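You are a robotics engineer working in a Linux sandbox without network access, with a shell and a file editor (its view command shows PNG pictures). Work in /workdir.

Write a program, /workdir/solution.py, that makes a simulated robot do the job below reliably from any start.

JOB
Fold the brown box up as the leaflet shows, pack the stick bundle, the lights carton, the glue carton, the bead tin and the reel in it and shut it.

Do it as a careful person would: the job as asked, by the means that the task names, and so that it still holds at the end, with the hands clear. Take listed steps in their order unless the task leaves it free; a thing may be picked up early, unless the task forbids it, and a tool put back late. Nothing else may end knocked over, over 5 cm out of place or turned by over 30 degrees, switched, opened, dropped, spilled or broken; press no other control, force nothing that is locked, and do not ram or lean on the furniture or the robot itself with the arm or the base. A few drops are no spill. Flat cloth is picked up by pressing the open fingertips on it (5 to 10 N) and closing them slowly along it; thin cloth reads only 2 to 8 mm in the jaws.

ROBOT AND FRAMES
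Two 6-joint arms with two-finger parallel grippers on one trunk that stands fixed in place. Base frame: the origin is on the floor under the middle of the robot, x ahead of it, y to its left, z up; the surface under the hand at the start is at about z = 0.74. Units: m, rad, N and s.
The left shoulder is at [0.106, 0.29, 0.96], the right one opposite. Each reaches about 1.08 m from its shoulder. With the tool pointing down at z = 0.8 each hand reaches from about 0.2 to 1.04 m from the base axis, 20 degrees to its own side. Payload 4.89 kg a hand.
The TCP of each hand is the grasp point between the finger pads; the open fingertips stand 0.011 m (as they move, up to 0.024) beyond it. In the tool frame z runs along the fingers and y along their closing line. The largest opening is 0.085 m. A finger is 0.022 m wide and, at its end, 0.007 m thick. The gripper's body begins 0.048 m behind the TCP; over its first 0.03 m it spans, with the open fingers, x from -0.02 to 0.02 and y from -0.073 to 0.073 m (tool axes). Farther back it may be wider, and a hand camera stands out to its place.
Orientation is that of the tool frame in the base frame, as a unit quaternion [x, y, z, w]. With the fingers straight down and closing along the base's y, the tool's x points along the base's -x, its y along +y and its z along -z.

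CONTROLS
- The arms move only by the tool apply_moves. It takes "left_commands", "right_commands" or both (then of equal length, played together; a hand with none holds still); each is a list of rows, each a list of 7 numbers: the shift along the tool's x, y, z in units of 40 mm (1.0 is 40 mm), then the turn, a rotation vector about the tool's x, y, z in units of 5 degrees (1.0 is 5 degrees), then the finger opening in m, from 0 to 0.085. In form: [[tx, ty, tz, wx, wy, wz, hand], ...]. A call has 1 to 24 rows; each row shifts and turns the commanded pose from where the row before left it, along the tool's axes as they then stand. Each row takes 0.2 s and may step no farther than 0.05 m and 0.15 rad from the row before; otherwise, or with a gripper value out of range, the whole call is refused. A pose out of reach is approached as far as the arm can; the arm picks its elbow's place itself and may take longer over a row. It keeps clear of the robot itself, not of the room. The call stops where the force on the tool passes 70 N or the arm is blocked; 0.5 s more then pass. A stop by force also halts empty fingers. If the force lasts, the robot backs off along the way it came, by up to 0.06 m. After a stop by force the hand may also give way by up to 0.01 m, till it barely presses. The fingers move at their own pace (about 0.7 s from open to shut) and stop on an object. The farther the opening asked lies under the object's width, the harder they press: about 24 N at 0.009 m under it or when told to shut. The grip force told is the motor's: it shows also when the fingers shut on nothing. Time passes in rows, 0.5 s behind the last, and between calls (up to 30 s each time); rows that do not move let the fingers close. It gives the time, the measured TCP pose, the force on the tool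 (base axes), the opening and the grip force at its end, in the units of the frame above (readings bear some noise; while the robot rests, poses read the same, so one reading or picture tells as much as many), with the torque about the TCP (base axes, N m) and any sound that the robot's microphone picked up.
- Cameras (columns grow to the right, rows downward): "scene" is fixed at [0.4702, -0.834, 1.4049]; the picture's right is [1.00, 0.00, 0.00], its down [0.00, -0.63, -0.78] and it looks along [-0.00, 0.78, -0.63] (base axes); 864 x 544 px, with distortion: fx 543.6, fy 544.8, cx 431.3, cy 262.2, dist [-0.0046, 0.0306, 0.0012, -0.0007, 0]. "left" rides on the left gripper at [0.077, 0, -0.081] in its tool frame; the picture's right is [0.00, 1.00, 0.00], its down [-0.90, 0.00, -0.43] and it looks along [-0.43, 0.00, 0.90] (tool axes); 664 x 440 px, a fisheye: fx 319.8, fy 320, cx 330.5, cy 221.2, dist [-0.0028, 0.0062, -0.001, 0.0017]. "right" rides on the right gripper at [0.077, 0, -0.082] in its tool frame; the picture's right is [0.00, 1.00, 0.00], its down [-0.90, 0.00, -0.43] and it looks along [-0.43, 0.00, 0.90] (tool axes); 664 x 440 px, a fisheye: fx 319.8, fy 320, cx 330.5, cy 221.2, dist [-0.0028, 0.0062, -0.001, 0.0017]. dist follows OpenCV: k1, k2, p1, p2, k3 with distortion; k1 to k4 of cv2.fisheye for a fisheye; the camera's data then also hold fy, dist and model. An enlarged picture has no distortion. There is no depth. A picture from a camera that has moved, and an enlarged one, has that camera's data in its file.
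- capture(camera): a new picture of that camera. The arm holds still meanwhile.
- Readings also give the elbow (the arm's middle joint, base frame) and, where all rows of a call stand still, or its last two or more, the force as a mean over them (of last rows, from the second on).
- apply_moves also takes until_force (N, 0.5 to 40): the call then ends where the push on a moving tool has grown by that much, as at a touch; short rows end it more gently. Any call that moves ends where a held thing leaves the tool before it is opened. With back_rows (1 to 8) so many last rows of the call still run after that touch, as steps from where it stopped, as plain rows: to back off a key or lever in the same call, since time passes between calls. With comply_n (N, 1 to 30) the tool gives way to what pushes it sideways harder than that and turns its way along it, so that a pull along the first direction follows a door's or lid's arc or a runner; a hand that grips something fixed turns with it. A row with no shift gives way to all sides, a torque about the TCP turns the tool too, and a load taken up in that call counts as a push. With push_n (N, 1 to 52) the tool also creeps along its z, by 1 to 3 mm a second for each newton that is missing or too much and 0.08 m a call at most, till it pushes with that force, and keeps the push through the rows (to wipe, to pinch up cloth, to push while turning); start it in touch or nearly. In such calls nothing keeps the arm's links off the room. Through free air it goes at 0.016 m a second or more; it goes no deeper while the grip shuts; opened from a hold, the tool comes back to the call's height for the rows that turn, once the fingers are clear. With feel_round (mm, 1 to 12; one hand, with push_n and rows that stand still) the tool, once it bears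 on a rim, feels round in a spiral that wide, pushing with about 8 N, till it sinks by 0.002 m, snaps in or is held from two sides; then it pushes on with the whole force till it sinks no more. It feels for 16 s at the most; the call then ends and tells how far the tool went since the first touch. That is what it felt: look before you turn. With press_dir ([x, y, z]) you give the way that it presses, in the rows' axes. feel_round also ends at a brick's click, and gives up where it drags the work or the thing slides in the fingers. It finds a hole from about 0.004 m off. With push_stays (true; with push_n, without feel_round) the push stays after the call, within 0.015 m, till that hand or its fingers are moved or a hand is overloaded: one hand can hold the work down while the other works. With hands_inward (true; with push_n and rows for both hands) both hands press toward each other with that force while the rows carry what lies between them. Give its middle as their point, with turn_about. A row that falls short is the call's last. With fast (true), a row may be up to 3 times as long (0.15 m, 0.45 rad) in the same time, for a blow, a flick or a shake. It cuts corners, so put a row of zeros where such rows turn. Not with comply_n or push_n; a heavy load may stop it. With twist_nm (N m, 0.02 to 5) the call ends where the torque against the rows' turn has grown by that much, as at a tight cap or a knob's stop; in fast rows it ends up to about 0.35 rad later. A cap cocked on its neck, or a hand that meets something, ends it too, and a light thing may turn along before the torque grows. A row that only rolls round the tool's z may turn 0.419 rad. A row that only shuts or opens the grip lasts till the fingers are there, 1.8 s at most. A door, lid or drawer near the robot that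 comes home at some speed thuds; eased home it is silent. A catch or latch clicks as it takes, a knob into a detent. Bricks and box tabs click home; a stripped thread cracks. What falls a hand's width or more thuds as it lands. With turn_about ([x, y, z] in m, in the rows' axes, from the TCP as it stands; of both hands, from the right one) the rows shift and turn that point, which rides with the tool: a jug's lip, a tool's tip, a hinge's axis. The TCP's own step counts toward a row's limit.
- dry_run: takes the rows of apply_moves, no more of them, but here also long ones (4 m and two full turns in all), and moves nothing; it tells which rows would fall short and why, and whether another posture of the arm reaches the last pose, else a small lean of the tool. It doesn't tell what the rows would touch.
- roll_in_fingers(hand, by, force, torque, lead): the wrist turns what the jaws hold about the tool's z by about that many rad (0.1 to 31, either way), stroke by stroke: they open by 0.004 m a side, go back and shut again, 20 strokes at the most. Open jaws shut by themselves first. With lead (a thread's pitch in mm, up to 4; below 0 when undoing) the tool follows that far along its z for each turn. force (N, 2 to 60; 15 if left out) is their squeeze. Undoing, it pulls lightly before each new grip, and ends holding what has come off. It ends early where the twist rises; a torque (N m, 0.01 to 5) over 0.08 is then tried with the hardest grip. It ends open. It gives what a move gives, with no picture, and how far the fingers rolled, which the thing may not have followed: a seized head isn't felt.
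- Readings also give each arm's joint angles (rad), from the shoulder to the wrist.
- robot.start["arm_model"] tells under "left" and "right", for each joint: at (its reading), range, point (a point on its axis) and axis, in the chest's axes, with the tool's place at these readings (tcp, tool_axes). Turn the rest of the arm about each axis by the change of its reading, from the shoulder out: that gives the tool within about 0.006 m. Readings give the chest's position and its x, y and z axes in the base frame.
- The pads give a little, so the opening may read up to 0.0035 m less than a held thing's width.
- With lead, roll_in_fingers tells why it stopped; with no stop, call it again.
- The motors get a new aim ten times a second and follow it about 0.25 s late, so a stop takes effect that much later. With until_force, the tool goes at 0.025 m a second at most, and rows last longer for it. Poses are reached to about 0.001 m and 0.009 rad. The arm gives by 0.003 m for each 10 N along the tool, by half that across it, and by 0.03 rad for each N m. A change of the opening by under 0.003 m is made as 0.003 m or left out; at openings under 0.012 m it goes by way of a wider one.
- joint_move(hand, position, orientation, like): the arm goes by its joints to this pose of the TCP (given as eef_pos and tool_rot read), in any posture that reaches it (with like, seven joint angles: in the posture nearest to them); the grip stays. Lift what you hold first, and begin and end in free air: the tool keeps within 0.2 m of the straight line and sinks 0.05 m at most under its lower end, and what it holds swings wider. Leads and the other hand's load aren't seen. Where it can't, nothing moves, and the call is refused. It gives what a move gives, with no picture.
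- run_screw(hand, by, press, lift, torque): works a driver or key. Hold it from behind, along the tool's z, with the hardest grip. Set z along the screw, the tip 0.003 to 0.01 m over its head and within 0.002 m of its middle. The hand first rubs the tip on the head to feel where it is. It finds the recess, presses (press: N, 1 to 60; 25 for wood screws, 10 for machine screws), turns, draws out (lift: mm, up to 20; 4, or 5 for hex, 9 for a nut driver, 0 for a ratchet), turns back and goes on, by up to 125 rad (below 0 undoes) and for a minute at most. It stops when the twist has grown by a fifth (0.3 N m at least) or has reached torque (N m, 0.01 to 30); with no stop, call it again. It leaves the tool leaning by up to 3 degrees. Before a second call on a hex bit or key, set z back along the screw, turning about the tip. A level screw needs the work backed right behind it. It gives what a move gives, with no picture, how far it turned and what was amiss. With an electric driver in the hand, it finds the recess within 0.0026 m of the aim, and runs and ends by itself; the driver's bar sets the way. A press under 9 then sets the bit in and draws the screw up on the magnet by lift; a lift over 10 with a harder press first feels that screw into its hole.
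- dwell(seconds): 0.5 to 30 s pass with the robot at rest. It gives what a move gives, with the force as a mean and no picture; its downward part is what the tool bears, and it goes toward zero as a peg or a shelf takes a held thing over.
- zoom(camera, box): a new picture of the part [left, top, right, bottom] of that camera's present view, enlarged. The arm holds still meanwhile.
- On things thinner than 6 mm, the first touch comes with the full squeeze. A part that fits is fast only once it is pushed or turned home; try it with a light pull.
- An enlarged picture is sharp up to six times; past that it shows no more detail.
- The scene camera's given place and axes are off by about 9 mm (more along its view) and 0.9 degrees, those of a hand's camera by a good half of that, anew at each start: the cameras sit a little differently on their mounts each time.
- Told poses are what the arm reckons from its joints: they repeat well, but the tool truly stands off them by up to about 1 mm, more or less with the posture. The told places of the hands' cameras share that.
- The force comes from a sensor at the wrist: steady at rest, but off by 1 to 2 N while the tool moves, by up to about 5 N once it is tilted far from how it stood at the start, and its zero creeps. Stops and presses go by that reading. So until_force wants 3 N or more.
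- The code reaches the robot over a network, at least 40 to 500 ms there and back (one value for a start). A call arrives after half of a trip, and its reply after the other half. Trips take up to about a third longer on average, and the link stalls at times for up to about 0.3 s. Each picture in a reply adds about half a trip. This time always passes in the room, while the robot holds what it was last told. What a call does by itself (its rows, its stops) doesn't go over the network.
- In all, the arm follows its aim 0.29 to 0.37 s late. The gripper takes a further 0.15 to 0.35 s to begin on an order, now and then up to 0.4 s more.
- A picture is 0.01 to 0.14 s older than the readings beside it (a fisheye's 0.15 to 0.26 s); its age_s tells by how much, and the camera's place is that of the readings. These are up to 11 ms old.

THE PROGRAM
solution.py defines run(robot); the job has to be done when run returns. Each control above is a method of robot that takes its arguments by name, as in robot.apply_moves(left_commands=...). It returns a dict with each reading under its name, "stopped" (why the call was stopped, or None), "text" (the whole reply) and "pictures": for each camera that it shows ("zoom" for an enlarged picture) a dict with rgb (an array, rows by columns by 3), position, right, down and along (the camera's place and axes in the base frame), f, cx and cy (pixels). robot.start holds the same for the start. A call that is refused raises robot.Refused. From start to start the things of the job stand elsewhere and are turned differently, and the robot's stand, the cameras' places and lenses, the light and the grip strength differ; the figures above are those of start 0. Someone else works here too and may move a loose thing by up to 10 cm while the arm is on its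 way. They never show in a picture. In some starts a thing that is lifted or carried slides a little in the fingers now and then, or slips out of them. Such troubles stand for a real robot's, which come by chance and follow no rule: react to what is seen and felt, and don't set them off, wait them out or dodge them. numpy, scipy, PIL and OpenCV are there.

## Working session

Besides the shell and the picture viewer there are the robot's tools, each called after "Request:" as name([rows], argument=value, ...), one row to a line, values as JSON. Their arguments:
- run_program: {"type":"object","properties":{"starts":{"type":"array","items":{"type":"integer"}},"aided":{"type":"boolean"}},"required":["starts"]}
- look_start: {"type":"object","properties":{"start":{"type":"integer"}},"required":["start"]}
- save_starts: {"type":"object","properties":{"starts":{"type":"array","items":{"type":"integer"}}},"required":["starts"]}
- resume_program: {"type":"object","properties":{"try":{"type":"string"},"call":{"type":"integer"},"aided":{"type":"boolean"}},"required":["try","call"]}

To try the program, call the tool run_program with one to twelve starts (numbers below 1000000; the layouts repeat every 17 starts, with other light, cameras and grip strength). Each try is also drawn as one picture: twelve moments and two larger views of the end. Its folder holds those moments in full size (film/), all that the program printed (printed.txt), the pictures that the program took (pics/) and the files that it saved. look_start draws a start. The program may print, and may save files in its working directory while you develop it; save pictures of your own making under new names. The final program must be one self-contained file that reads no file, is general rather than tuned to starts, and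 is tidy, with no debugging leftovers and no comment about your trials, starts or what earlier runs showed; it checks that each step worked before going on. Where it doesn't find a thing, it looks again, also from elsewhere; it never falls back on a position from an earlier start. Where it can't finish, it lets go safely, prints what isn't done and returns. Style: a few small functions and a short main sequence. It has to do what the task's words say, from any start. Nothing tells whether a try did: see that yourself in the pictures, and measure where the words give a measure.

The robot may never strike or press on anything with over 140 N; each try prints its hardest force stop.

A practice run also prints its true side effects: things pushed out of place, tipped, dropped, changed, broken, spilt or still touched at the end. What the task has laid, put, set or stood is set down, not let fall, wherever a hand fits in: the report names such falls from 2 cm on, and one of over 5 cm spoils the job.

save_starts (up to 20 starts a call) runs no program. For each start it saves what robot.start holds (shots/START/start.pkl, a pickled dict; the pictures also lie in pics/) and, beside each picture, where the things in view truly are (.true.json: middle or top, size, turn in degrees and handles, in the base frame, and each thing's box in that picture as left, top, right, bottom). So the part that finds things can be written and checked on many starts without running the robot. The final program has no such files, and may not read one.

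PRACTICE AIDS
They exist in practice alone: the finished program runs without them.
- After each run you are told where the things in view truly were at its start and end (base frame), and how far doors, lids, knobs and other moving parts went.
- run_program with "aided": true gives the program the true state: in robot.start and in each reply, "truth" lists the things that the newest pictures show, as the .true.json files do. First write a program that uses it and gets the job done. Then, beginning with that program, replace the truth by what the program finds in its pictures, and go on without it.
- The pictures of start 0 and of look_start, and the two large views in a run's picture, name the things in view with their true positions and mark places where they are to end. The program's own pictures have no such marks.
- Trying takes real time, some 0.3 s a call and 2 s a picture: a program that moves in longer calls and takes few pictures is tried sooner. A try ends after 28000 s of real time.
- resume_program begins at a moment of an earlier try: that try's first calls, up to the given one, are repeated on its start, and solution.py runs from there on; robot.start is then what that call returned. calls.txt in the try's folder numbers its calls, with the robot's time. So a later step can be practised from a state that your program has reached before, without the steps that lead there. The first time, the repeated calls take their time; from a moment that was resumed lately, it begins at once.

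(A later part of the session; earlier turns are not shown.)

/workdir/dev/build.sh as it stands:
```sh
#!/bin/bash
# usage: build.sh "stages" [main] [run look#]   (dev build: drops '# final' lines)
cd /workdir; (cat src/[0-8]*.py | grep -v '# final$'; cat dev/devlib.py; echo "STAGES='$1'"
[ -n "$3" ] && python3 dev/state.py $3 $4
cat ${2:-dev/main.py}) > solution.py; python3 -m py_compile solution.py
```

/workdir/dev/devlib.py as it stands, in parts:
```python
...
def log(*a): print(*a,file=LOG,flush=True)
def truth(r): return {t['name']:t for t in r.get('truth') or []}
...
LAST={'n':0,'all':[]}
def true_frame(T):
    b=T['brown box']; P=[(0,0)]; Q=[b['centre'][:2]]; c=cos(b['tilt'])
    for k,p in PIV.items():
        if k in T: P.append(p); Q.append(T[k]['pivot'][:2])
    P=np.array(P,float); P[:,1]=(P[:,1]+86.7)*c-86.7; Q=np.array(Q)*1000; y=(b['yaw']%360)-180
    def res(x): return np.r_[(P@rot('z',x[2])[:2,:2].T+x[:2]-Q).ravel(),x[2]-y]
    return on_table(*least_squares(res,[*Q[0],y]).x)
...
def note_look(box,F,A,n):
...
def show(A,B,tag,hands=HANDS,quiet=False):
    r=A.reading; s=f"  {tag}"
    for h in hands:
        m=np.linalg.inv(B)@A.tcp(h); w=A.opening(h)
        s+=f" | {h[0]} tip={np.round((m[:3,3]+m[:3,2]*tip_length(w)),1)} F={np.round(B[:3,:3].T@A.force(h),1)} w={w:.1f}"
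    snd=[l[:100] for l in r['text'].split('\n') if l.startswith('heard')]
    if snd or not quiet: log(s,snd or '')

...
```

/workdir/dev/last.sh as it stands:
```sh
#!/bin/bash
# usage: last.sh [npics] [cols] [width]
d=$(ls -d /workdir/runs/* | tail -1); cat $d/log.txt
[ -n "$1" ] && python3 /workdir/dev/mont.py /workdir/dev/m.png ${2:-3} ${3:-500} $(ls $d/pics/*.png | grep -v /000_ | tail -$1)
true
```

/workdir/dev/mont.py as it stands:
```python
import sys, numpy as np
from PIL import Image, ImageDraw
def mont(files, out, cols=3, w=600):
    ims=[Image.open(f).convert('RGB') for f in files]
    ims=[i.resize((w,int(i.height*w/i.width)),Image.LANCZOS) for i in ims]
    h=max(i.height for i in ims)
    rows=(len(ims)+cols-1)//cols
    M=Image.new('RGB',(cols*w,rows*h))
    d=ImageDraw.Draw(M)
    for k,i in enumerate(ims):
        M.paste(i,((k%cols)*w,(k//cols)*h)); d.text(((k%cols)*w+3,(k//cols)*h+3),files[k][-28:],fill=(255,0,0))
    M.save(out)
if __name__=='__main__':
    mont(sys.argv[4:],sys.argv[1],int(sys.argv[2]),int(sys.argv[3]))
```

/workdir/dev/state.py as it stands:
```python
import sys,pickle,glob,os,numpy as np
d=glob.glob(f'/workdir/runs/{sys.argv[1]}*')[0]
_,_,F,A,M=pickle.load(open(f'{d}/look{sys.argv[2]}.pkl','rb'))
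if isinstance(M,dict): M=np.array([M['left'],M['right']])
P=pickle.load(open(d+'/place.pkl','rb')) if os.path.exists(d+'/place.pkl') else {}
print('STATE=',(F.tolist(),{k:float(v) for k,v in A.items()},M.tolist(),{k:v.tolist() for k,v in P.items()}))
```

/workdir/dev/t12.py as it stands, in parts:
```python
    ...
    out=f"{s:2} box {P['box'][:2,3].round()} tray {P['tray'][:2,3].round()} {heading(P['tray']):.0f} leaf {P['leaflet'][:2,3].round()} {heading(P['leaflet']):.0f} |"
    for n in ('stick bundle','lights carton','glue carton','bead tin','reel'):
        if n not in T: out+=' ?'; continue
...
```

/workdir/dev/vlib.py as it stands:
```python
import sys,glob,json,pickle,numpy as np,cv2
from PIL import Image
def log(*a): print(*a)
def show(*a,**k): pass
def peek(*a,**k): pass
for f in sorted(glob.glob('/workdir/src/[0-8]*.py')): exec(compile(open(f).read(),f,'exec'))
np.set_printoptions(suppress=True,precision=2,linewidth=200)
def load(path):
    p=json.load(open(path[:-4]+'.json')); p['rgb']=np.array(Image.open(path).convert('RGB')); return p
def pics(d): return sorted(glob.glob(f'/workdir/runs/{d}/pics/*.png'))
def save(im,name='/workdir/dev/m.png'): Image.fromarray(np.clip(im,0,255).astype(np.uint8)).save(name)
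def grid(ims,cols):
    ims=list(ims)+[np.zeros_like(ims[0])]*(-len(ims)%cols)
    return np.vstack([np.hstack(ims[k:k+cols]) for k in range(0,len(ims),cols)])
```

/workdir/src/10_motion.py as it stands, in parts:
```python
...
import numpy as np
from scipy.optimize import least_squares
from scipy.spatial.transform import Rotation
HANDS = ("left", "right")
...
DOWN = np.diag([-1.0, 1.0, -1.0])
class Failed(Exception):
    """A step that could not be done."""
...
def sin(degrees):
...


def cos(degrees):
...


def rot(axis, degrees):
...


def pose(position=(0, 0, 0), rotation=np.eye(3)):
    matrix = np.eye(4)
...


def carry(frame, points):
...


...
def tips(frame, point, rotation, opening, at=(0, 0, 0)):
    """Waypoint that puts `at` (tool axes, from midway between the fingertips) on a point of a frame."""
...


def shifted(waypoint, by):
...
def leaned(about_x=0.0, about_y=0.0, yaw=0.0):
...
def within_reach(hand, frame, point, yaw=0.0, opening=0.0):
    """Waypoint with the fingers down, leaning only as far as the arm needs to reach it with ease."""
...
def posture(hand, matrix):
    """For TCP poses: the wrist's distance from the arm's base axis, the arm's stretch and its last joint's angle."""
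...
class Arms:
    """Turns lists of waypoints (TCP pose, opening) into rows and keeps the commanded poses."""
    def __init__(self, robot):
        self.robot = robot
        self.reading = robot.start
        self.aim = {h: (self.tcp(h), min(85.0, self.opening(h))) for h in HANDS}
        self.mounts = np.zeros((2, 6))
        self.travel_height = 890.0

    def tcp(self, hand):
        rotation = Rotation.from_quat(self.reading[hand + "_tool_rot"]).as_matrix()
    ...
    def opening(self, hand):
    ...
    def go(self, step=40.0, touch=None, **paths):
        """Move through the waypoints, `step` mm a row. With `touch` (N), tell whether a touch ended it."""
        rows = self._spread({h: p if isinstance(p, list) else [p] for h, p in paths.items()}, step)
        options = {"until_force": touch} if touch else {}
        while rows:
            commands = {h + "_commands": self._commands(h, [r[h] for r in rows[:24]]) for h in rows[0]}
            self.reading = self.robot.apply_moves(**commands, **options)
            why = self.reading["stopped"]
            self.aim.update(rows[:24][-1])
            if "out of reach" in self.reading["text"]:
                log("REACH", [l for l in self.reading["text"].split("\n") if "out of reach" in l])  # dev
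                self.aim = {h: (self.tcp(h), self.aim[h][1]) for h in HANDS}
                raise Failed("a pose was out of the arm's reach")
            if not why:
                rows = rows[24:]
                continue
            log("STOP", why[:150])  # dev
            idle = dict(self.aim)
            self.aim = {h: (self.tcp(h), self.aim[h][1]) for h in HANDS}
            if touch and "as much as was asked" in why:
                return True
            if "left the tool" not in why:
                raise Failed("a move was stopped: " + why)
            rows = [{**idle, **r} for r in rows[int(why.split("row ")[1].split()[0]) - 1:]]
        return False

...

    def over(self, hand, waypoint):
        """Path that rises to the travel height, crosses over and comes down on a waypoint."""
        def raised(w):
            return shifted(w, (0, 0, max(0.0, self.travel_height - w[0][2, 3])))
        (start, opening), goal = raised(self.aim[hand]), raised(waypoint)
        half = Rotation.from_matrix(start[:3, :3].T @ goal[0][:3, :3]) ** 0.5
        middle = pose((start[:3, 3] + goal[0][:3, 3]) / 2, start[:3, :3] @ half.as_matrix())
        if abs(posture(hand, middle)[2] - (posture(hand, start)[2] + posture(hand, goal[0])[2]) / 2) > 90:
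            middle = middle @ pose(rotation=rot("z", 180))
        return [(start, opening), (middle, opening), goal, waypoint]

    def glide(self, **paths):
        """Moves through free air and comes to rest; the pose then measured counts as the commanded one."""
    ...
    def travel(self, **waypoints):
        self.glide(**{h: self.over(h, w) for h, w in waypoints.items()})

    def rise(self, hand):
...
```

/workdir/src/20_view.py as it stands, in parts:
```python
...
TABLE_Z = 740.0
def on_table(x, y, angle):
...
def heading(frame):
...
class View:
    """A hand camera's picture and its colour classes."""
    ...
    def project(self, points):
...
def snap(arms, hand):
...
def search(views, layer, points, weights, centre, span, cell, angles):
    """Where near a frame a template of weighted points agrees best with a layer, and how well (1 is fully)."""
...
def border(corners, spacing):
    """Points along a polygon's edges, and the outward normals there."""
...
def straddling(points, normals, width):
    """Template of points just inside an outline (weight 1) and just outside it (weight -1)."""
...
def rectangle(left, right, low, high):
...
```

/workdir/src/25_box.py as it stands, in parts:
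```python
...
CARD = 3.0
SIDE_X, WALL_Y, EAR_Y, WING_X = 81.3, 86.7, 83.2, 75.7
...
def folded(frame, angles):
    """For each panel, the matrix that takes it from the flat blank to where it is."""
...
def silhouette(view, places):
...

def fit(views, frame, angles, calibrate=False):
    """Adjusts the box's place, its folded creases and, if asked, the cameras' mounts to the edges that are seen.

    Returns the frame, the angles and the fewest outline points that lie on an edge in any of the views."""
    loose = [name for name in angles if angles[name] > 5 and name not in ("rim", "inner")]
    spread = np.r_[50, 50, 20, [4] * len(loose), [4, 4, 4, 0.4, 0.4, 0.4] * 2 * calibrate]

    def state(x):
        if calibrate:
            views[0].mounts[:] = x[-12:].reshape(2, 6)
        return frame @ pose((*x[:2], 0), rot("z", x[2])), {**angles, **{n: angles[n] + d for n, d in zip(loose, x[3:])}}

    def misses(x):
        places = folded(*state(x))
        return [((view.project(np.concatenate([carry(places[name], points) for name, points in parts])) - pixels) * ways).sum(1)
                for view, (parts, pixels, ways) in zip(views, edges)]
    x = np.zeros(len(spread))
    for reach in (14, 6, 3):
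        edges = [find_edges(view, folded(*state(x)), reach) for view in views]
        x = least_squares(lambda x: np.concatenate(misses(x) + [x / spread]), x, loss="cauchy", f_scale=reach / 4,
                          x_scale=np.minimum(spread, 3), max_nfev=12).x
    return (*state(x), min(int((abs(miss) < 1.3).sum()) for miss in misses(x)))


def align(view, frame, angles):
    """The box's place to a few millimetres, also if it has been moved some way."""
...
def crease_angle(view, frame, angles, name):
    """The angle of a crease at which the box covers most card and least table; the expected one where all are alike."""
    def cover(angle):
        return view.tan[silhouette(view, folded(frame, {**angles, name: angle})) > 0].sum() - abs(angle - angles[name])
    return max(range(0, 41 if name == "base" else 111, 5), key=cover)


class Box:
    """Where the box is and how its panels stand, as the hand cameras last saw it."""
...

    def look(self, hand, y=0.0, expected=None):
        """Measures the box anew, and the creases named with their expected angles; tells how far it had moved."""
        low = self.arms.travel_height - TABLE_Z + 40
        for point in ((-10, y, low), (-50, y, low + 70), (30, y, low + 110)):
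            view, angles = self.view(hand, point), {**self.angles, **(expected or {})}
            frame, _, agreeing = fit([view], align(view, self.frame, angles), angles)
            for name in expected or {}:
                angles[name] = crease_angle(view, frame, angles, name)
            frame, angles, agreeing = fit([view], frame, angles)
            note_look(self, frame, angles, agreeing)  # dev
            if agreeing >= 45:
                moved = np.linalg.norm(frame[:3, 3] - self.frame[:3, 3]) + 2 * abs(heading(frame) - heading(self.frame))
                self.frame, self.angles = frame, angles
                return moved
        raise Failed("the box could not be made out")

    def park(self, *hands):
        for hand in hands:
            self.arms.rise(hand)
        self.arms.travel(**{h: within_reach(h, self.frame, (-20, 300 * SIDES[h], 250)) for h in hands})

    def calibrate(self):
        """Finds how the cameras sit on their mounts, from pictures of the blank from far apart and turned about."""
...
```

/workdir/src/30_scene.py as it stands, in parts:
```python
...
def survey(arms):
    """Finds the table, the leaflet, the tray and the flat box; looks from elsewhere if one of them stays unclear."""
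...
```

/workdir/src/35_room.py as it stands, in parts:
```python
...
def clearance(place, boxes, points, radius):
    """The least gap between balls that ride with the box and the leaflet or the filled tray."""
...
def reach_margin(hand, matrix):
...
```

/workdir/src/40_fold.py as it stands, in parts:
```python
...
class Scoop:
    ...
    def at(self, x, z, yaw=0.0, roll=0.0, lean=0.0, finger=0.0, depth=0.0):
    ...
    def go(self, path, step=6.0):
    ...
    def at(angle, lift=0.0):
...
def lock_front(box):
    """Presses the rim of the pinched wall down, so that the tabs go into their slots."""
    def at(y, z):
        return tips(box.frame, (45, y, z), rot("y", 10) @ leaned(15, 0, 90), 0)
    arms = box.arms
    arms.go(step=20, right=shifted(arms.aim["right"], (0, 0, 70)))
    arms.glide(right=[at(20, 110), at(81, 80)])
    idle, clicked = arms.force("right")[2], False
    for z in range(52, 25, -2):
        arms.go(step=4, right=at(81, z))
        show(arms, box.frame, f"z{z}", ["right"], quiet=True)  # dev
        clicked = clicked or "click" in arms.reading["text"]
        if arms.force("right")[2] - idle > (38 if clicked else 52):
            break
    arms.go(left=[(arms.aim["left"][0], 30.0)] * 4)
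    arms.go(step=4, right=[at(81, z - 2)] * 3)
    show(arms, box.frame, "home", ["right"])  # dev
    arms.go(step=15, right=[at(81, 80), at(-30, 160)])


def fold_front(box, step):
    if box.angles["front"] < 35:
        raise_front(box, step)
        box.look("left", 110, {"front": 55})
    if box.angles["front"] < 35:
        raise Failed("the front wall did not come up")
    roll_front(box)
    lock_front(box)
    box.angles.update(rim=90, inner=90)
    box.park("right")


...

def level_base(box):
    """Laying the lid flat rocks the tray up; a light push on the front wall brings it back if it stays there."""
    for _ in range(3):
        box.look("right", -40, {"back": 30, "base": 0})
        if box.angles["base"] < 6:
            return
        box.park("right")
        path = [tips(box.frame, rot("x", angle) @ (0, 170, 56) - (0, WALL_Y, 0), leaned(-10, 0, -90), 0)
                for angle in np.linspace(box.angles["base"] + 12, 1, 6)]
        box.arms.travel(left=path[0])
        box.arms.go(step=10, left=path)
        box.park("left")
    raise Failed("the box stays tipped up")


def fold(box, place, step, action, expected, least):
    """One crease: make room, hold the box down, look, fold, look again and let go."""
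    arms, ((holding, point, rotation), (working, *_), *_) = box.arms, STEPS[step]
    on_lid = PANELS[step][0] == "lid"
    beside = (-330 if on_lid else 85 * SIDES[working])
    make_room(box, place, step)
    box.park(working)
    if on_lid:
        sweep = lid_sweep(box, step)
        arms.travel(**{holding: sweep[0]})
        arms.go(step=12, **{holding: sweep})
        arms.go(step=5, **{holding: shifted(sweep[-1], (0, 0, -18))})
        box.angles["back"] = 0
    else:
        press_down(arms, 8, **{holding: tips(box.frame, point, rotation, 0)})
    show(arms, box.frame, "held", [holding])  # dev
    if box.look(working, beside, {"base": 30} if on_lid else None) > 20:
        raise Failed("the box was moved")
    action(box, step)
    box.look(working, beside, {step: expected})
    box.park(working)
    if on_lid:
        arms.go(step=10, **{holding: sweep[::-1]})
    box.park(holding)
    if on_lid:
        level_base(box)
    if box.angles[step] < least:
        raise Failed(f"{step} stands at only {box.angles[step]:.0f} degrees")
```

View /workdir/dev/m.png

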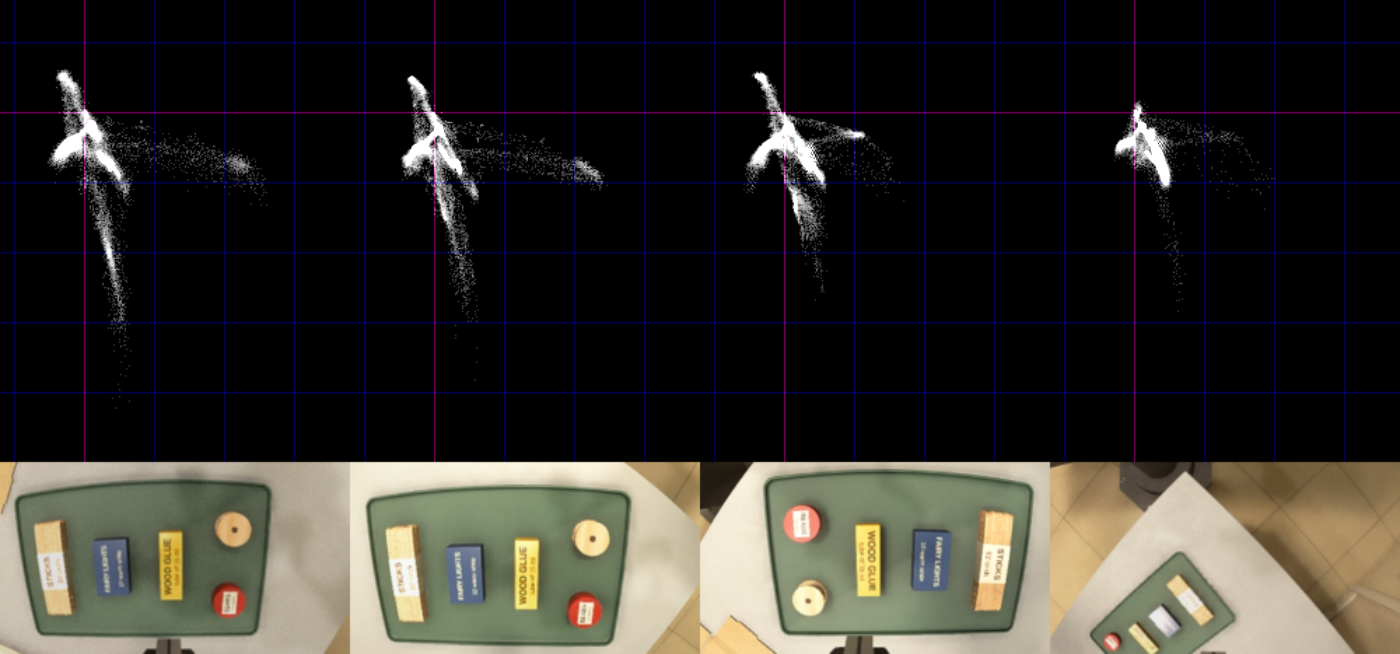

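```bash
cd /workdir && cat > src/50_pack.py <<'EOF'


# ---------------------------------------------------------------- packing

THINGS = {  # colour, size (the jaws close along its y), place and turn in the box
    "stick bundle": ("wood", (113, 33, 20), (0, -60, 0)),
    "lights carton": ("blue", (38, 64, 20), (-45, 10, 0)),
    "glue carton": ("yellow", (76, 24, 19), (20, 16.5, 0)),
    "bead tin": ("red", (39, 39, 19), (22, -19.5, 90)),
    "reel": ("wood", (36, 36, 20), (20, 51, 90))}


def footprint(size):
    if size[0] == size[1]:
        return [(size[0] / 2 * cos(a), size[0] / 2 * sin(a)) for a in range(0, 360, 15)]
    return rectangle(-size[0] / 2, size[0] / 2, -size[1] / 2, size[1] / 2)


def hull_mask(view, pixels):
    hull = cv2.convexHull(np.rint(16 * np.asarray(pixels)).astype(np.int32))
    return cv2.fillConvexPoly(np.zeros(view.lit.shape, np.uint8), hull, 255, cv2.LINE_AA, 4) / np.float32(255)


def shape_mask(view, frame, size):
    points = np.r_[border(footprint(size), 12)[0], np.pad(footprint(size), ((0, 0), (0, 1)))]
    return hull_mask(view, view.project(carry(frame, np.r_[points, points + (0, 0, size[2])])))


def colour_layer(view, colour):
    """1 for the colour, -1 for others, 0 in the dark; on the tray, white (a label or glare) counts a little."""
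    redness, yellowness = -view.greenness, view.warmth + view.greenness
    classes = {"green": (redness < -0.05) & (yellowness > 0.1), "blue": yellowness < -0.06,
               "red": redness - 0.6 * yellowness > 0.25, "yellow": yellowness - 1.5 * redness > 0.38,
               "wood": view.warmth > 0.38}
    kind, bright = np.select(list(classes.values()), list(classes), "white"), view.rgb.max(2)
    tray = cv2.morphologyEx(np.uint8((kind == "green") & (bright > 50)), cv2.MORPH_OPEN, np.ones((9, 9)))
    white = (kind == "white") & (hull_mask(view, np.argwhere(tray)[:, ::-1]) > 0) if tray.any() else False
    return np.select([bright < 45, kind == colour, white], [0, 1, 0.4 * (bright > 120)], -1).astype(np.float32)


class Thing:
    """One of the things to be packed, and where the left hand's camera last saw it."""

    def __init__(self, name, box, place):
        self.name, self.box, self.arms, self.place = name, box, box.arms, place
        self.colour, self.size, self.spot = THINGS[name]
        self.frame = place["tray"] @ pose((0, 0, CARD))

    def picture(self):
        view = snap(self.arms, "left")
        view.thing = colour_layer(view, self.colour)
        if self.colour == "wood":
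            leaflet = [(0.577 * z, y, z) for y in (-210, 0, 210) for z in (0, 130, 260)]
            view.thing *= 1 - np.maximum(silhouette(view, folded(self.box.frame, self.box.angles)),
                                         hull_mask(view, view.project(carry(self.place["leaflet"], leaflet))))
        return view

    def refine(self, view, frame):
        """Shifts and turns the thing's outline till it covers most of its colour."""
        layer = cv2.GaussianBlur(view.thing, None, 1.5)

        def moved(x):
            return frame @ pose((*x[:2], 0), rot("z", x[2] * (self.size[0] != self.size[1])))
        return moved(minimize(lambda x: -(layer * shape_mask(view, moved(x), self.size)).sum(), np.zeros(3), method="Nelder-Mead",
                              options={"initial_simplex": np.r_[np.zeros((1, 3)), 4 * np.eye(3)], "xatol": 0.1, "fatol": 2}).x)

    def sight(self, span):
        """Looks for the thing up to `span` from where it was; tells how far off it lay, or None."""
        view, (points, weights) = self.picture(), straddling(*border(footprint(self.size), 8), 7)
        turns = [0] if self.size[0] == self.size[1] else range(-90, 90, 6)
        frame, score = search([view], "thing", points + (0, 0, 0.7 * self.size[2]), weights, self.frame, span, 4, turns)
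        if score < 0.55:
            log("  not seen", self.name, round(score, 2))  # dev
            return None
        frame = self.refine(view, frame)
        note_thing(self, frame, score)  # dev
        off = np.linalg.norm(frame[:2, 3] - self.frame[:2, 3]) + abs(heading(np.linalg.inv(self.frame) @ frame)) / 2
        self.frame = frame
        return off

    def find(self):
        """Looks over the tray first, then all round."""
        tray, box = self.place["tray"][:2, 3], self.box.frame[:2, 3]
        for centre in (tray, (tray + box) / 2, tray - (120, 0), tray + (0, 150), tray + (120, 0), box - (150, 0), box):
            self.frame = on_table(*centre, 0) @ pose((0, 0, CARD))
            self.arms.travel(left=within_reach("left", self.frame, (30, 0, 200)))
            if self.sight(220) is not None:
                return
        raise Failed(f"the {self.name} was not to be seen")

    def grasp(self, frame, turns):
        """The TCP pose round the thing, lying at a frame, that the arm reaches best."""
        def ease(matrix):
            camera = carry(matrix, [(-15, 0, -98), (65, 0, -98)])
            return (min(reach_margin("left", matrix), clearance(self.place, np.eye(4), camera - (0, 0, TABLE_Z), 40), 40)
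                    - 0.1 * abs(posture("left", matrix)[2] - posture("left", self.arms.aim["left"][0])[2]))
        return max((tips(frame, (0, 0, 8), leaned(yaw=turn), self.size[1])[0] for turn in turns), key=ease)

    def pick(self, attempt):
        """Takes the thing, looking again on the way down; returns how far it sits off the middle of the fingers."""
        arms, width = self.arms, self.size[1]
        turns = [turn + 50 * attempt * (self.size[0] == self.size[1]) for turn in (0, 180)]
        self.find()
        for _ in range(4):
            hover = self.grasp(self.frame, turns) @ pose((0, 0, -70)), min(width + 30, 85)
            arms.glide(left=arms.over("left", hover, 0))
            off = self.sight(130)
            if off is None or off < 20:
                break
        grip = self.grasp(self.frame, turns)
        arms.glide(left=[(grip @ pose((0, 0, -45)), width + 18)])
        if off is None or arms.go(touch=5, left=(grip, width + 18)) or not 0 <= (self.sight(24) or 99) < 7:
            raise Failed(f"the {self.name} was no longer where it had been seen")
        arms.go(left=[(grip, width - 9)] * 3)
        show(arms, self.frame, "grip", ["left"])  # dev
        if abs(arms.opening("left") - width + 1) > 4:
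            raise Failed(f"the {self.name} is not between the fingers")
        arms.carrying = True
        arms.go(step=20, left=[(grip @ pose((0, 0, -70)), width - 9)] * 3)
        held = tips(np.eye(4), (0, 0, 8), DOWN, width)[0]
        frame = arms.tcp("left") @ np.linalg.inv(held)
        seen = self.refine(self.picture(), frame)
        note_thing(self, seen, 0)  # dev
        return (np.linalg.inv(seen) @ frame)[0, 3]

    def put(self, offset):
        """Carries the thing over its place in the box, looks at the box once more and sets the thing down."""
        arms, width = self.arms, self.size[1]
        for _ in range(3):
            self.frame = self.box.frame @ pose((*self.spot[:2], CARD), rot("z", self.spot[2]))
            goal = self.grasp(self.frame, (0, 180)) @ pose((-offset, 0, 0))
            arms.glide(left=arms.over("left", (goal @ pose((0, 0, -70)), width - 9), 0))
            if (self.box.measure(snap(arms, "left")) or 0) < 5:
                break
        touched = arms.go(touch=4, left=(goal @ pose((0, 0, 6)), width - 9))
        show(arms, self.frame, "set", ["left"])  # dev
        if not touched or arms.tcp("left")[2, 3] - goal[2, 3] > 12:
            raise Failed(f"the {self.name} did not come to rest on the bottom of the box")
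        arms.carrying = False
        arms.go(left=[(arms.aim["left"][0], width + 7)] * 3)
        arms.go(step=15, left=(goal @ pose((0, 0, -90)), width + 7))


def pack(box, place, name):
    thing = Thing(name, box, place)
    for attempt in range(5):
        try:
            return thing.put(thing.pick(attempt))
        except Failed as why:
            log("FAILED", why); show(box.arms, box.frame, "", ["left"])  # dev
            box.arms.carrying = False
            box.arms.go(left=[(box.arms.aim["left"][0], thing.size[1] + 15)] * 3)
            box.arms.rise("left")
    raise Failed(f"the {name} is not packed")
EOF
python3 - <<'EOF'
import re
def sub(path,old,new):
    s=open(path).read(); assert old in s,(path,old); open(path,'w').write(s.replace(old,new))
M='src/10_motion.py'
sub(M,"import least_squares","import least_squares, minimize")
sub(M,"        self.travel_height = 890.0\n","        self.travel_height = 890.0\n        self.carrying = False\n")
sub(M,'if "left the tool" not in why:','if "left the tool" not in why or self.carrying:')
sub(M,'''    def over(self, hand, waypoint):
        """Path that rises to the travel height, crosses over and comes down on a waypoint."""
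        def raised(w):
            return shifted(w, (0, 0, max(0.0, self.travel_height - w[0][2, 3])))''','''    def over(self, hand, waypoint, height):
        """Path that rises to a height, crosses over and comes down on a waypoint."""
        def raised(w):
            return shifted(w, (0, 0, max(0.0, height - w[0][2, 3])))''')
sub(M,"{h: self.over(h, w) for h","{h: self.over(h, w, self.travel_height) for h")
B='src/25_box.py'
sub(B,'''def fit(views, frame, angles, calibrate=False):
    """Adjusts the box's place, its folded creases and, if asked, the cameras' mounts to the edges that are seen.''','''def fit(views, frame, angles, loose=(), calibrate=False):
    """Adjusts the box's place, its loose creases and, if asked, the cameras' mounts to the edges that are seen.''')
sub(B,'''    loose = [name for name in angles if angles[name] > 5 and name not in ("rim", "inner")]\n''','')
s=open(B).read()
a=s.index("    def look(self, hand"); b=s.index("    def park(self")
s=s[:a]+'''    def measure(self, view, expected=()):
        """Measures the box anew, and the creases named with their expected angles; tells how far it had moved."""
        angles = {**self.angles, **dict(expected)}
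        loose = {*expected, *(n for n in (("side", 1), ("side", -1), "base", "back") if 5 < angles[n] != 90)}
        frame, _, agreeing = fit([view], align(view, self.frame, angles), angles, loose)
        for name in expected:
            angles[name] = crease_angle(view, frame, angles, name)
        frame, angles, agreeing = fit([view], frame, angles, loose)
        note_look(self, frame, angles, agreeing)  # dev
        if agreeing < 45:
            return None
        change, self.frame, self.angles = np.linalg.inv(self.frame) @ frame, frame, angles
        return np.linalg.norm(change[:3, 3]) + 2 * abs(heading(change))

    def look(self, hand, y=0.0, expected=()):
        """Measures the box from above, and from other places if the first picture is unclear."""
        low = self.arms.travel_height - TABLE_Z + 40
        for point in ((-10, y, low), (-50, y, low + 70), (30, y, low + 110)):
            moved = self.measure(self.view(hand, point), expected)
            if moved is not None:
                return moved
        raise Failed("the box could not be made out")

'''+s[b:]
s=s.replace('range(0, 41 if name == "base" else 111, 5)','range(0, 111, 5)')
open(B,'w').write(s)
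F='src/40_fold.py'
s=open(F).read()
a=s.index("def level_base(box):"); b=s.index("def fold(box")
s=s[:a]+'''def level_base(box):
    """Laying the lid flat rocks the tray up; a light push on the front wall brings it back if it stays there."""
    path = [tips(box.frame, rot("x", angle) @ (0, 170, 56) - (0, WALL_Y, 0), leaned(-10, 0, -90), 0) for angle in range(46, 0, -9)]
    box.arms.travel(left=path[0])
    box.arms.go(step=10, left=path)
    box.park("left")
    box.angles.update(base=0, back=30)
    box.look("right", -40)


'''+s[b:]
s=s.replace('''        box.angles["back"] = 0
''','''        box.angles.update(base=30, back=0)
''').replace('''box.look(working, beside, {"base": 30} if on_lid else None) > 20''','''box.look(working, beside) > 20''')
s=s.replace('''    box.park(holding)
    if on_lid:
        level_base(box)
''','''        level_base(box)
    box.park(holding)
''')
s=s.replace('''    box.angles.update(rim=90, inner=90)
''','''    box.angles.update({name: 90 for name in ("rim", "inner", ("side", 1), ("side", -1), ("ear", 1, 1), ("ear", -1, 1))})
''').replace('''    arms.go(step=15, right=[at(81, 80), at(-30, 160)])
''','''    arms.go(step=15, right=[at(81, 80), at(-30, 160)])
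    if not clicked:
        raise Failed("the tabs did not click into their slots")
''')
open(F,'w').write(s)
EOF
cat >> dev/devlib.py <<'EOF'

def note_thing(th,F,score):
    t=LAST['T'].get(th.name); s=f"  see#{LAST['n']} {th.name} {score:.2f} {F[0,3]:.0f},{F[1,3]:.0f},{heading(F):.0f}"
    if t:
        e=carry(np.linalg.inv(F@pose((0,0,th.size[2]/2))),np.array(t['centre'])*1000); s+=f" err {-e[0]:.1f},{-e[1]:.1f},{-e[2]:.1f} yaw {(heading(F)-t['yaw']+45)%90-45:.0f} tilt {t.get('tilt')}"
    log(s)
EOF
cat > dev/x5.py <<'EOF'
def run(robot):
    arms=Arms(robot); place=survey(arms); box=Box(arms,place['box']); pickle.dump(place,open('place.pkl','wb'))
    try:
        box.park(*HANDS); box.look('right'); box.park('right'); box.calibrate(); arms.travel_height=970
        for name in THINGS:
            log('==',name,arms.reading['time_s']); pack(box,place,name)
    except Failed as why: log('END',why)
    T=truth(robot.capture(camera='left')); B=true_frame(T)
    for n in THINGS:
        if n in T: log('final',n,carry(np.linalg.inv(B),np.array(T[n]['centre'])*1000)[:2]-THINGS[n][2][:2],round((T[n]['yaw']-heading(B)+45)%90-45))
EOF
dev/build.sh 0 dev/x5.py
```

```text
(no output)
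```

Request:
run_program(starts=[10], aided=true)

```text
start 10: the program ran to its end; ended at 259 s after 159 calls; force stops 0; side effects: none; picture: runs/041_start10/film.png
truly, at the start (base frame, m): brown box middle [0.464, -0.13, 0.741], turned 179.0 degrees; stick bundle middle [0.568, 0.344, 0.754], turned -45.0 degrees; brown box inside top [0.464, -0.132, 0.743], turned 179.0 degrees; lights carton middle [0.517, 0.293, 0.754], turned -45.0 degrees; glue carton middle [0.471, 0.246, 0.753], turned -45.0 degrees; bead tin middle [0.394, 0.228, 0.753], turned -45.0 degrees; reel middle [0.454, 0.169, 0.754], turned -45.0 degrees; brown box left side middle [0.571, -0.131, 0.741], turned to -0.0 degrees (shut 90.0, open 0.0); brown box left back ear middle [0.57, -0.243, 0.741], turned to 0.0 degrees (shut 90.0, open 0.0); brown box left front ear middle [0.572, -0.019, 0.741], turned to -0.0 degrees (shut 90.0, open 0.0); brown box back wall middle [0.463, -0.242, 0.741], turned to -0.0 degrees (shut 90.0, open 0.0); brown box leaflet middle [0.779, -0.181, 0.873], turned -104.0 degrees; brown box front wall middle [0.465, -0.018, 0.741], turned to -0.0 degrees (shut 90.0, open 0.0); brown box wall top middle [0.465, 0.011, 0.741], turned to -0.0 degrees (shut 90.0, open 0.0); brown box right side middle [0.356, -0.129, 0.741], turned to -0.0 degrees (shut 90.0, open 0.0); brown box inner wall middle [0.465, 0.04, 0.741], turned to -0.0 degrees (shut 90.0, open 0.0)
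truly, at the end (base frame, m): brown box middle [0.464, -0.13, 0.741], turned 179.0 degrees; stick bundle middle [0.465, -0.191, 0.753], turned 180.0 degrees; brown box inside top [0.464, -0.132, 0.743], turned 179.0 degrees; lights carton middle [0.418, -0.121, 0.753], turned -91.0 degrees; glue carton middle [0.483, -0.114, 0.752], turned 0.0 degrees; bead tin middle [0.486, -0.149, 0.752], turned -135.0 degrees; reel middle [0.484, -0.079, 0.753], turned -135.0 degrees; brown box front wall middle [0.465, -0.018, 0.742], turned to 0.0 degrees (shut 90.0, open 0.0); brown box wall top middle [0.465, 0.011, 0.742], turned to -0.0 degrees (shut 90.0, open 0.0); brown box left side middle [0.571, -0.131, 0.742], turned to 0.0 degrees (shut 90.0, open 0.0); brown box left front ear middle [0.572, -0.019, 0.742], turned to 0.0 degrees (shut 90.0, open 0.0); brown box inner wall middle [0.465, 0.04, 0.742], turned to -0.0 degrees (shut 90.0, open 0.0); brown box right side middle [0.357, -0.129, 0.742], turned to 0.0 degrees (shut 90.0, open 0.0); brown box right front ear middle [0.358, -0.017, 0.742], turned to 0.0 degrees (shut 90.0, open 0.0); brown box back wall middle [0.463, -0.242, 0.742], turned to 0.0 degrees (shut 90.0, open 0.0); brown box left back ear middle [0.57, -0.243, 0.742], turned to 0.0 degrees (shut 90.0, open 0.0)
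truly, parts that move: brown box left side turns from 90 (shut) to 0 (open) degrees: -0 at the start, -0 to -0 on the way, 0 at the end; brown box left back ear turns from 90 (shut) to 0 (open) degrees: 0 at the start, 0 to 0 on the way, 0 at the end; brown box left front ear turns from 90 (shut) to 0 (open) degrees: -0 at the start, -0 to -0 on the way, 0 at the end; brown box back wall turns from 90 (shut) to 0 (open) degrees: -0 at the start, -0 to -0 on the way, 0 at the end; brown box front wall turns from 90 (shut) to 0 (open) degrees: -0 at the start, -0 to -0 on the way, 0 at the end; brown box wall top turns from 90 (shut) to 0 (open) degrees: -0 at the start, -0 to -0 on the way, -0 at the end; brown box right side turns from 90 (shut) to 0 (open) degrees: -0 at the start, -0 to -0 on the way, 0 at the end; brown box inner wall turns from 90 (shut) to 0 (open) degrees: -0 at the start, -0 to -0 on the way, -0 at the end
```

```bash
cd /workdir; dev/last.sh
```

```text
{'table': (array([ 692., -119.]), np.float64(0.0), 0.79), 'leaflet': (array([ 684., -167.]), np.float64(-13.0), 0.75), 'tray': (array([502., 286.]), np.float64(-45.0), 0.61), 'box': (array([ 461., -133.]), np.float64(-0.0), 0.74)}
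  look#5r n=271 465,-126,-0.8 err 1.6,4.5,-0.2 
  look#13r n=164 464,-131,-0.5 err 0.2,-0.8,0.0 
mount [ 6.7  7.1  5.2 -0.   0.1  0.3 -6.  -4.1 -1.3 -0.4  0.2 -0.2]
== stick bundle 79.3
  see#14 stick bundle 0.77 568,344,-45 err 0.3,0.0,-1.0 yaw 0 tilt 0
  see#15 stick bundle 0.70 568,343,-44 err 0.3,-0.5,-1.0 yaw 1 tilt 0
  see#16 stick bundle 0.74 568,343,-45 err 0.8,-0.7,-1.0 yaw 0 tilt 0
  grip | l tip=[-0.6 -0.2  8.4] F=[ 0.6  0.6 -0.3] w=33.1 
  see#17 stick bundle 0.00 568,342,-44 err 1.9,-0.7,-0.4 yaw -0 tilt 0
  look#18l n=150 464,-131,-0.4 err -0.0,-0.6,0.1 
STOP stopped in row 2 (left hand): the force on the tool changed by as much as was asked; the commanded pose now lies on the row's line, as far along as th
  set | l tip=[ 1.  -0.6  7.4] F=[ 0.9 -0.6  0.2] w=33.1 
== lights carton 112.3
  see#19 lights carton 0.82 518,292,45 err -0.5,-1.4,-1.0 yaw -0 tilt 0
  see#20 lights carton 0.85 518,293,46 err 1.0,-1.0,-1.0 yaw 1 tilt 0
  see#21 lights carton 0.58 520,294,44 err 2.3,-1.5,-1.0 yaw -1 tilt 0
  grip | l tip=[-0.8  0.6  8. ] F=[ 0.6 -0.2 -0.4] w=64.1 
  see#22 lights carton 0.00 519,292,46 err 1.6,-1.0,-0.5 yaw 1 tilt 0
  look#23l n=189 464,-131,-0.6 err 0.7,-0.5,-0.0 
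STOP stopped in row 2 (left hand): the force on the tool changed by as much as was asked; the commanded pose now lies on the row's line, as far along as th
  set | l tip=[ 0.4 -0.3  7.2] F=[0.8 0.1 0.3] w=64.1 
== glue carton 148.4
  not seen glue carton 0.48
  see#25 glue carton 0.77 471,247,-45 err -0.5,0.4,-0.5 yaw 0 tilt 0
  see#26 glue carton 0.96 472,244,-44 err 1.5,-0.7,-0.5 yaw 1 tilt 0
  see#27 glue carton 0.67 472,244,-45 err 2.2,-1.0,-0.5 yaw 0 tilt 0
  grip | l tip=[-0.3  0.6  8. ] F=[ 0.3  0.1 -0.6] w=24.1 
  see#28 glue carton 0.00 471,244,-43 err 2.2,-0.4,-0.6 yaw 1 tilt 0
  look#29l n=149 464,-130,-0.5 err 0.7,-0.5,0.0 
STOP stopped in row 2 (left hand): the force on the tool changed by as much as was asked; the commanded pose now lies on the row's line, as far along as th
  set | l tip=[-0.2  0.4  7.1] F=[ 0.8 -0.5  0.2] w=24.1 
== bead tin 185.3
  see#30 bead tin 0.61 452,160,0 err 58.4,-68.1,-0.5 yaw -45 tilt 0
  see#31 bead tin 0.86 395,228,0 err 0.5,-0.1,-0.5 yaw -45 tilt 0
  see#32 bead tin 0.89 396,226,0 err 1.9,-1.7,-0.5 yaw -45 tilt 0
  see#33 bead tin 0.57 397,226,0 err 2.5,-1.6,-0.5 yaw -45 tilt 0
  grip | l tip=[-0.4  0.   7.5] F=[ 0.1  0.2 -0.6] w=39.2 
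  see#34 bead tin 0.00 396,224,-0 err 2.2,-1.4,-1.3 yaw 45 tilt 0
  look#35l n=92 464,-131,-0.6 err 0.2,-1.2,0.1 
STOP stopped in row 2 (left hand): the force on the tool changed by as much as was asked; the commanded pose now lies on the row's line, as far along as th
  set | l tip=[-0.5  0.1  7. ] F=[0.  0.  0.4] w=39.2 
== reel 221.9
  not seen reel 0.55
  see#37 reel 0.90 454,168,0 err 0.2,-1.1,-1.0 yaw -45 tilt 0
  see#38 reel 1.00 455,167,0 err 1.2,-1.8,-1.0 yaw -45 tilt 0
  see#39 reel 0.74 457,167,0 err 2.5,-2.0,-1.0 yaw -45 tilt 0
  grip | l tip=[-1.   0.4  8.6] F=[ 0.8  0.  -0.7] w=35.6 
  see#40 reel 0.00 455,166,-0 err 1.6,-1.6,0.2 yaw 45 tilt 0
  look#41l n=100 464,-131,-0.5 err 0.3,-1.2,0.2 
STOP stopped in row 2 (left hand): the force on the tool changed by as much as was asked; the commanded pose now lies on the row's line, as far along as th
  set | l tip=[-0.7  0.6  7.7] F=[-0.5 -0.5  0.1] w=35.6 
final stick bundle [ 2. -1.] 1
final lights carton [-0.9 -1.6] 0
final glue carton [-1.  -0.3] 1
final bead tin [0.4 0.8] -44
final reel [-0.4  0.2] -44
```

```bash
cd /workdir && cat > dev/t14.py <<'EOF'
exec(open('dev/vlib.py').read())
run=sys.argv[1]; P=[p for p in pics(run) if '/000_' not in p]; ims=[]
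for a in sys.argv[2:]:
    k,c=a.split(':'); f=P[int(k)-1]; V=View(load(f),'left',np.zeros((2,6))); L=colour_layer(V,c)
    ims+= [V.rgb, np.dstack([127+127*L]*3)]
save(cv2.resize(grid(ims,4),None,fx=0.55,fy=0.55,interpolation=cv2.INTER_AREA))
EOF
python3 dev/t14.py 041_start10 24:yellow 30:red 36:wood 21:blue 33:red 34:red 17:wood 35:red
```

```text
(no output)
```

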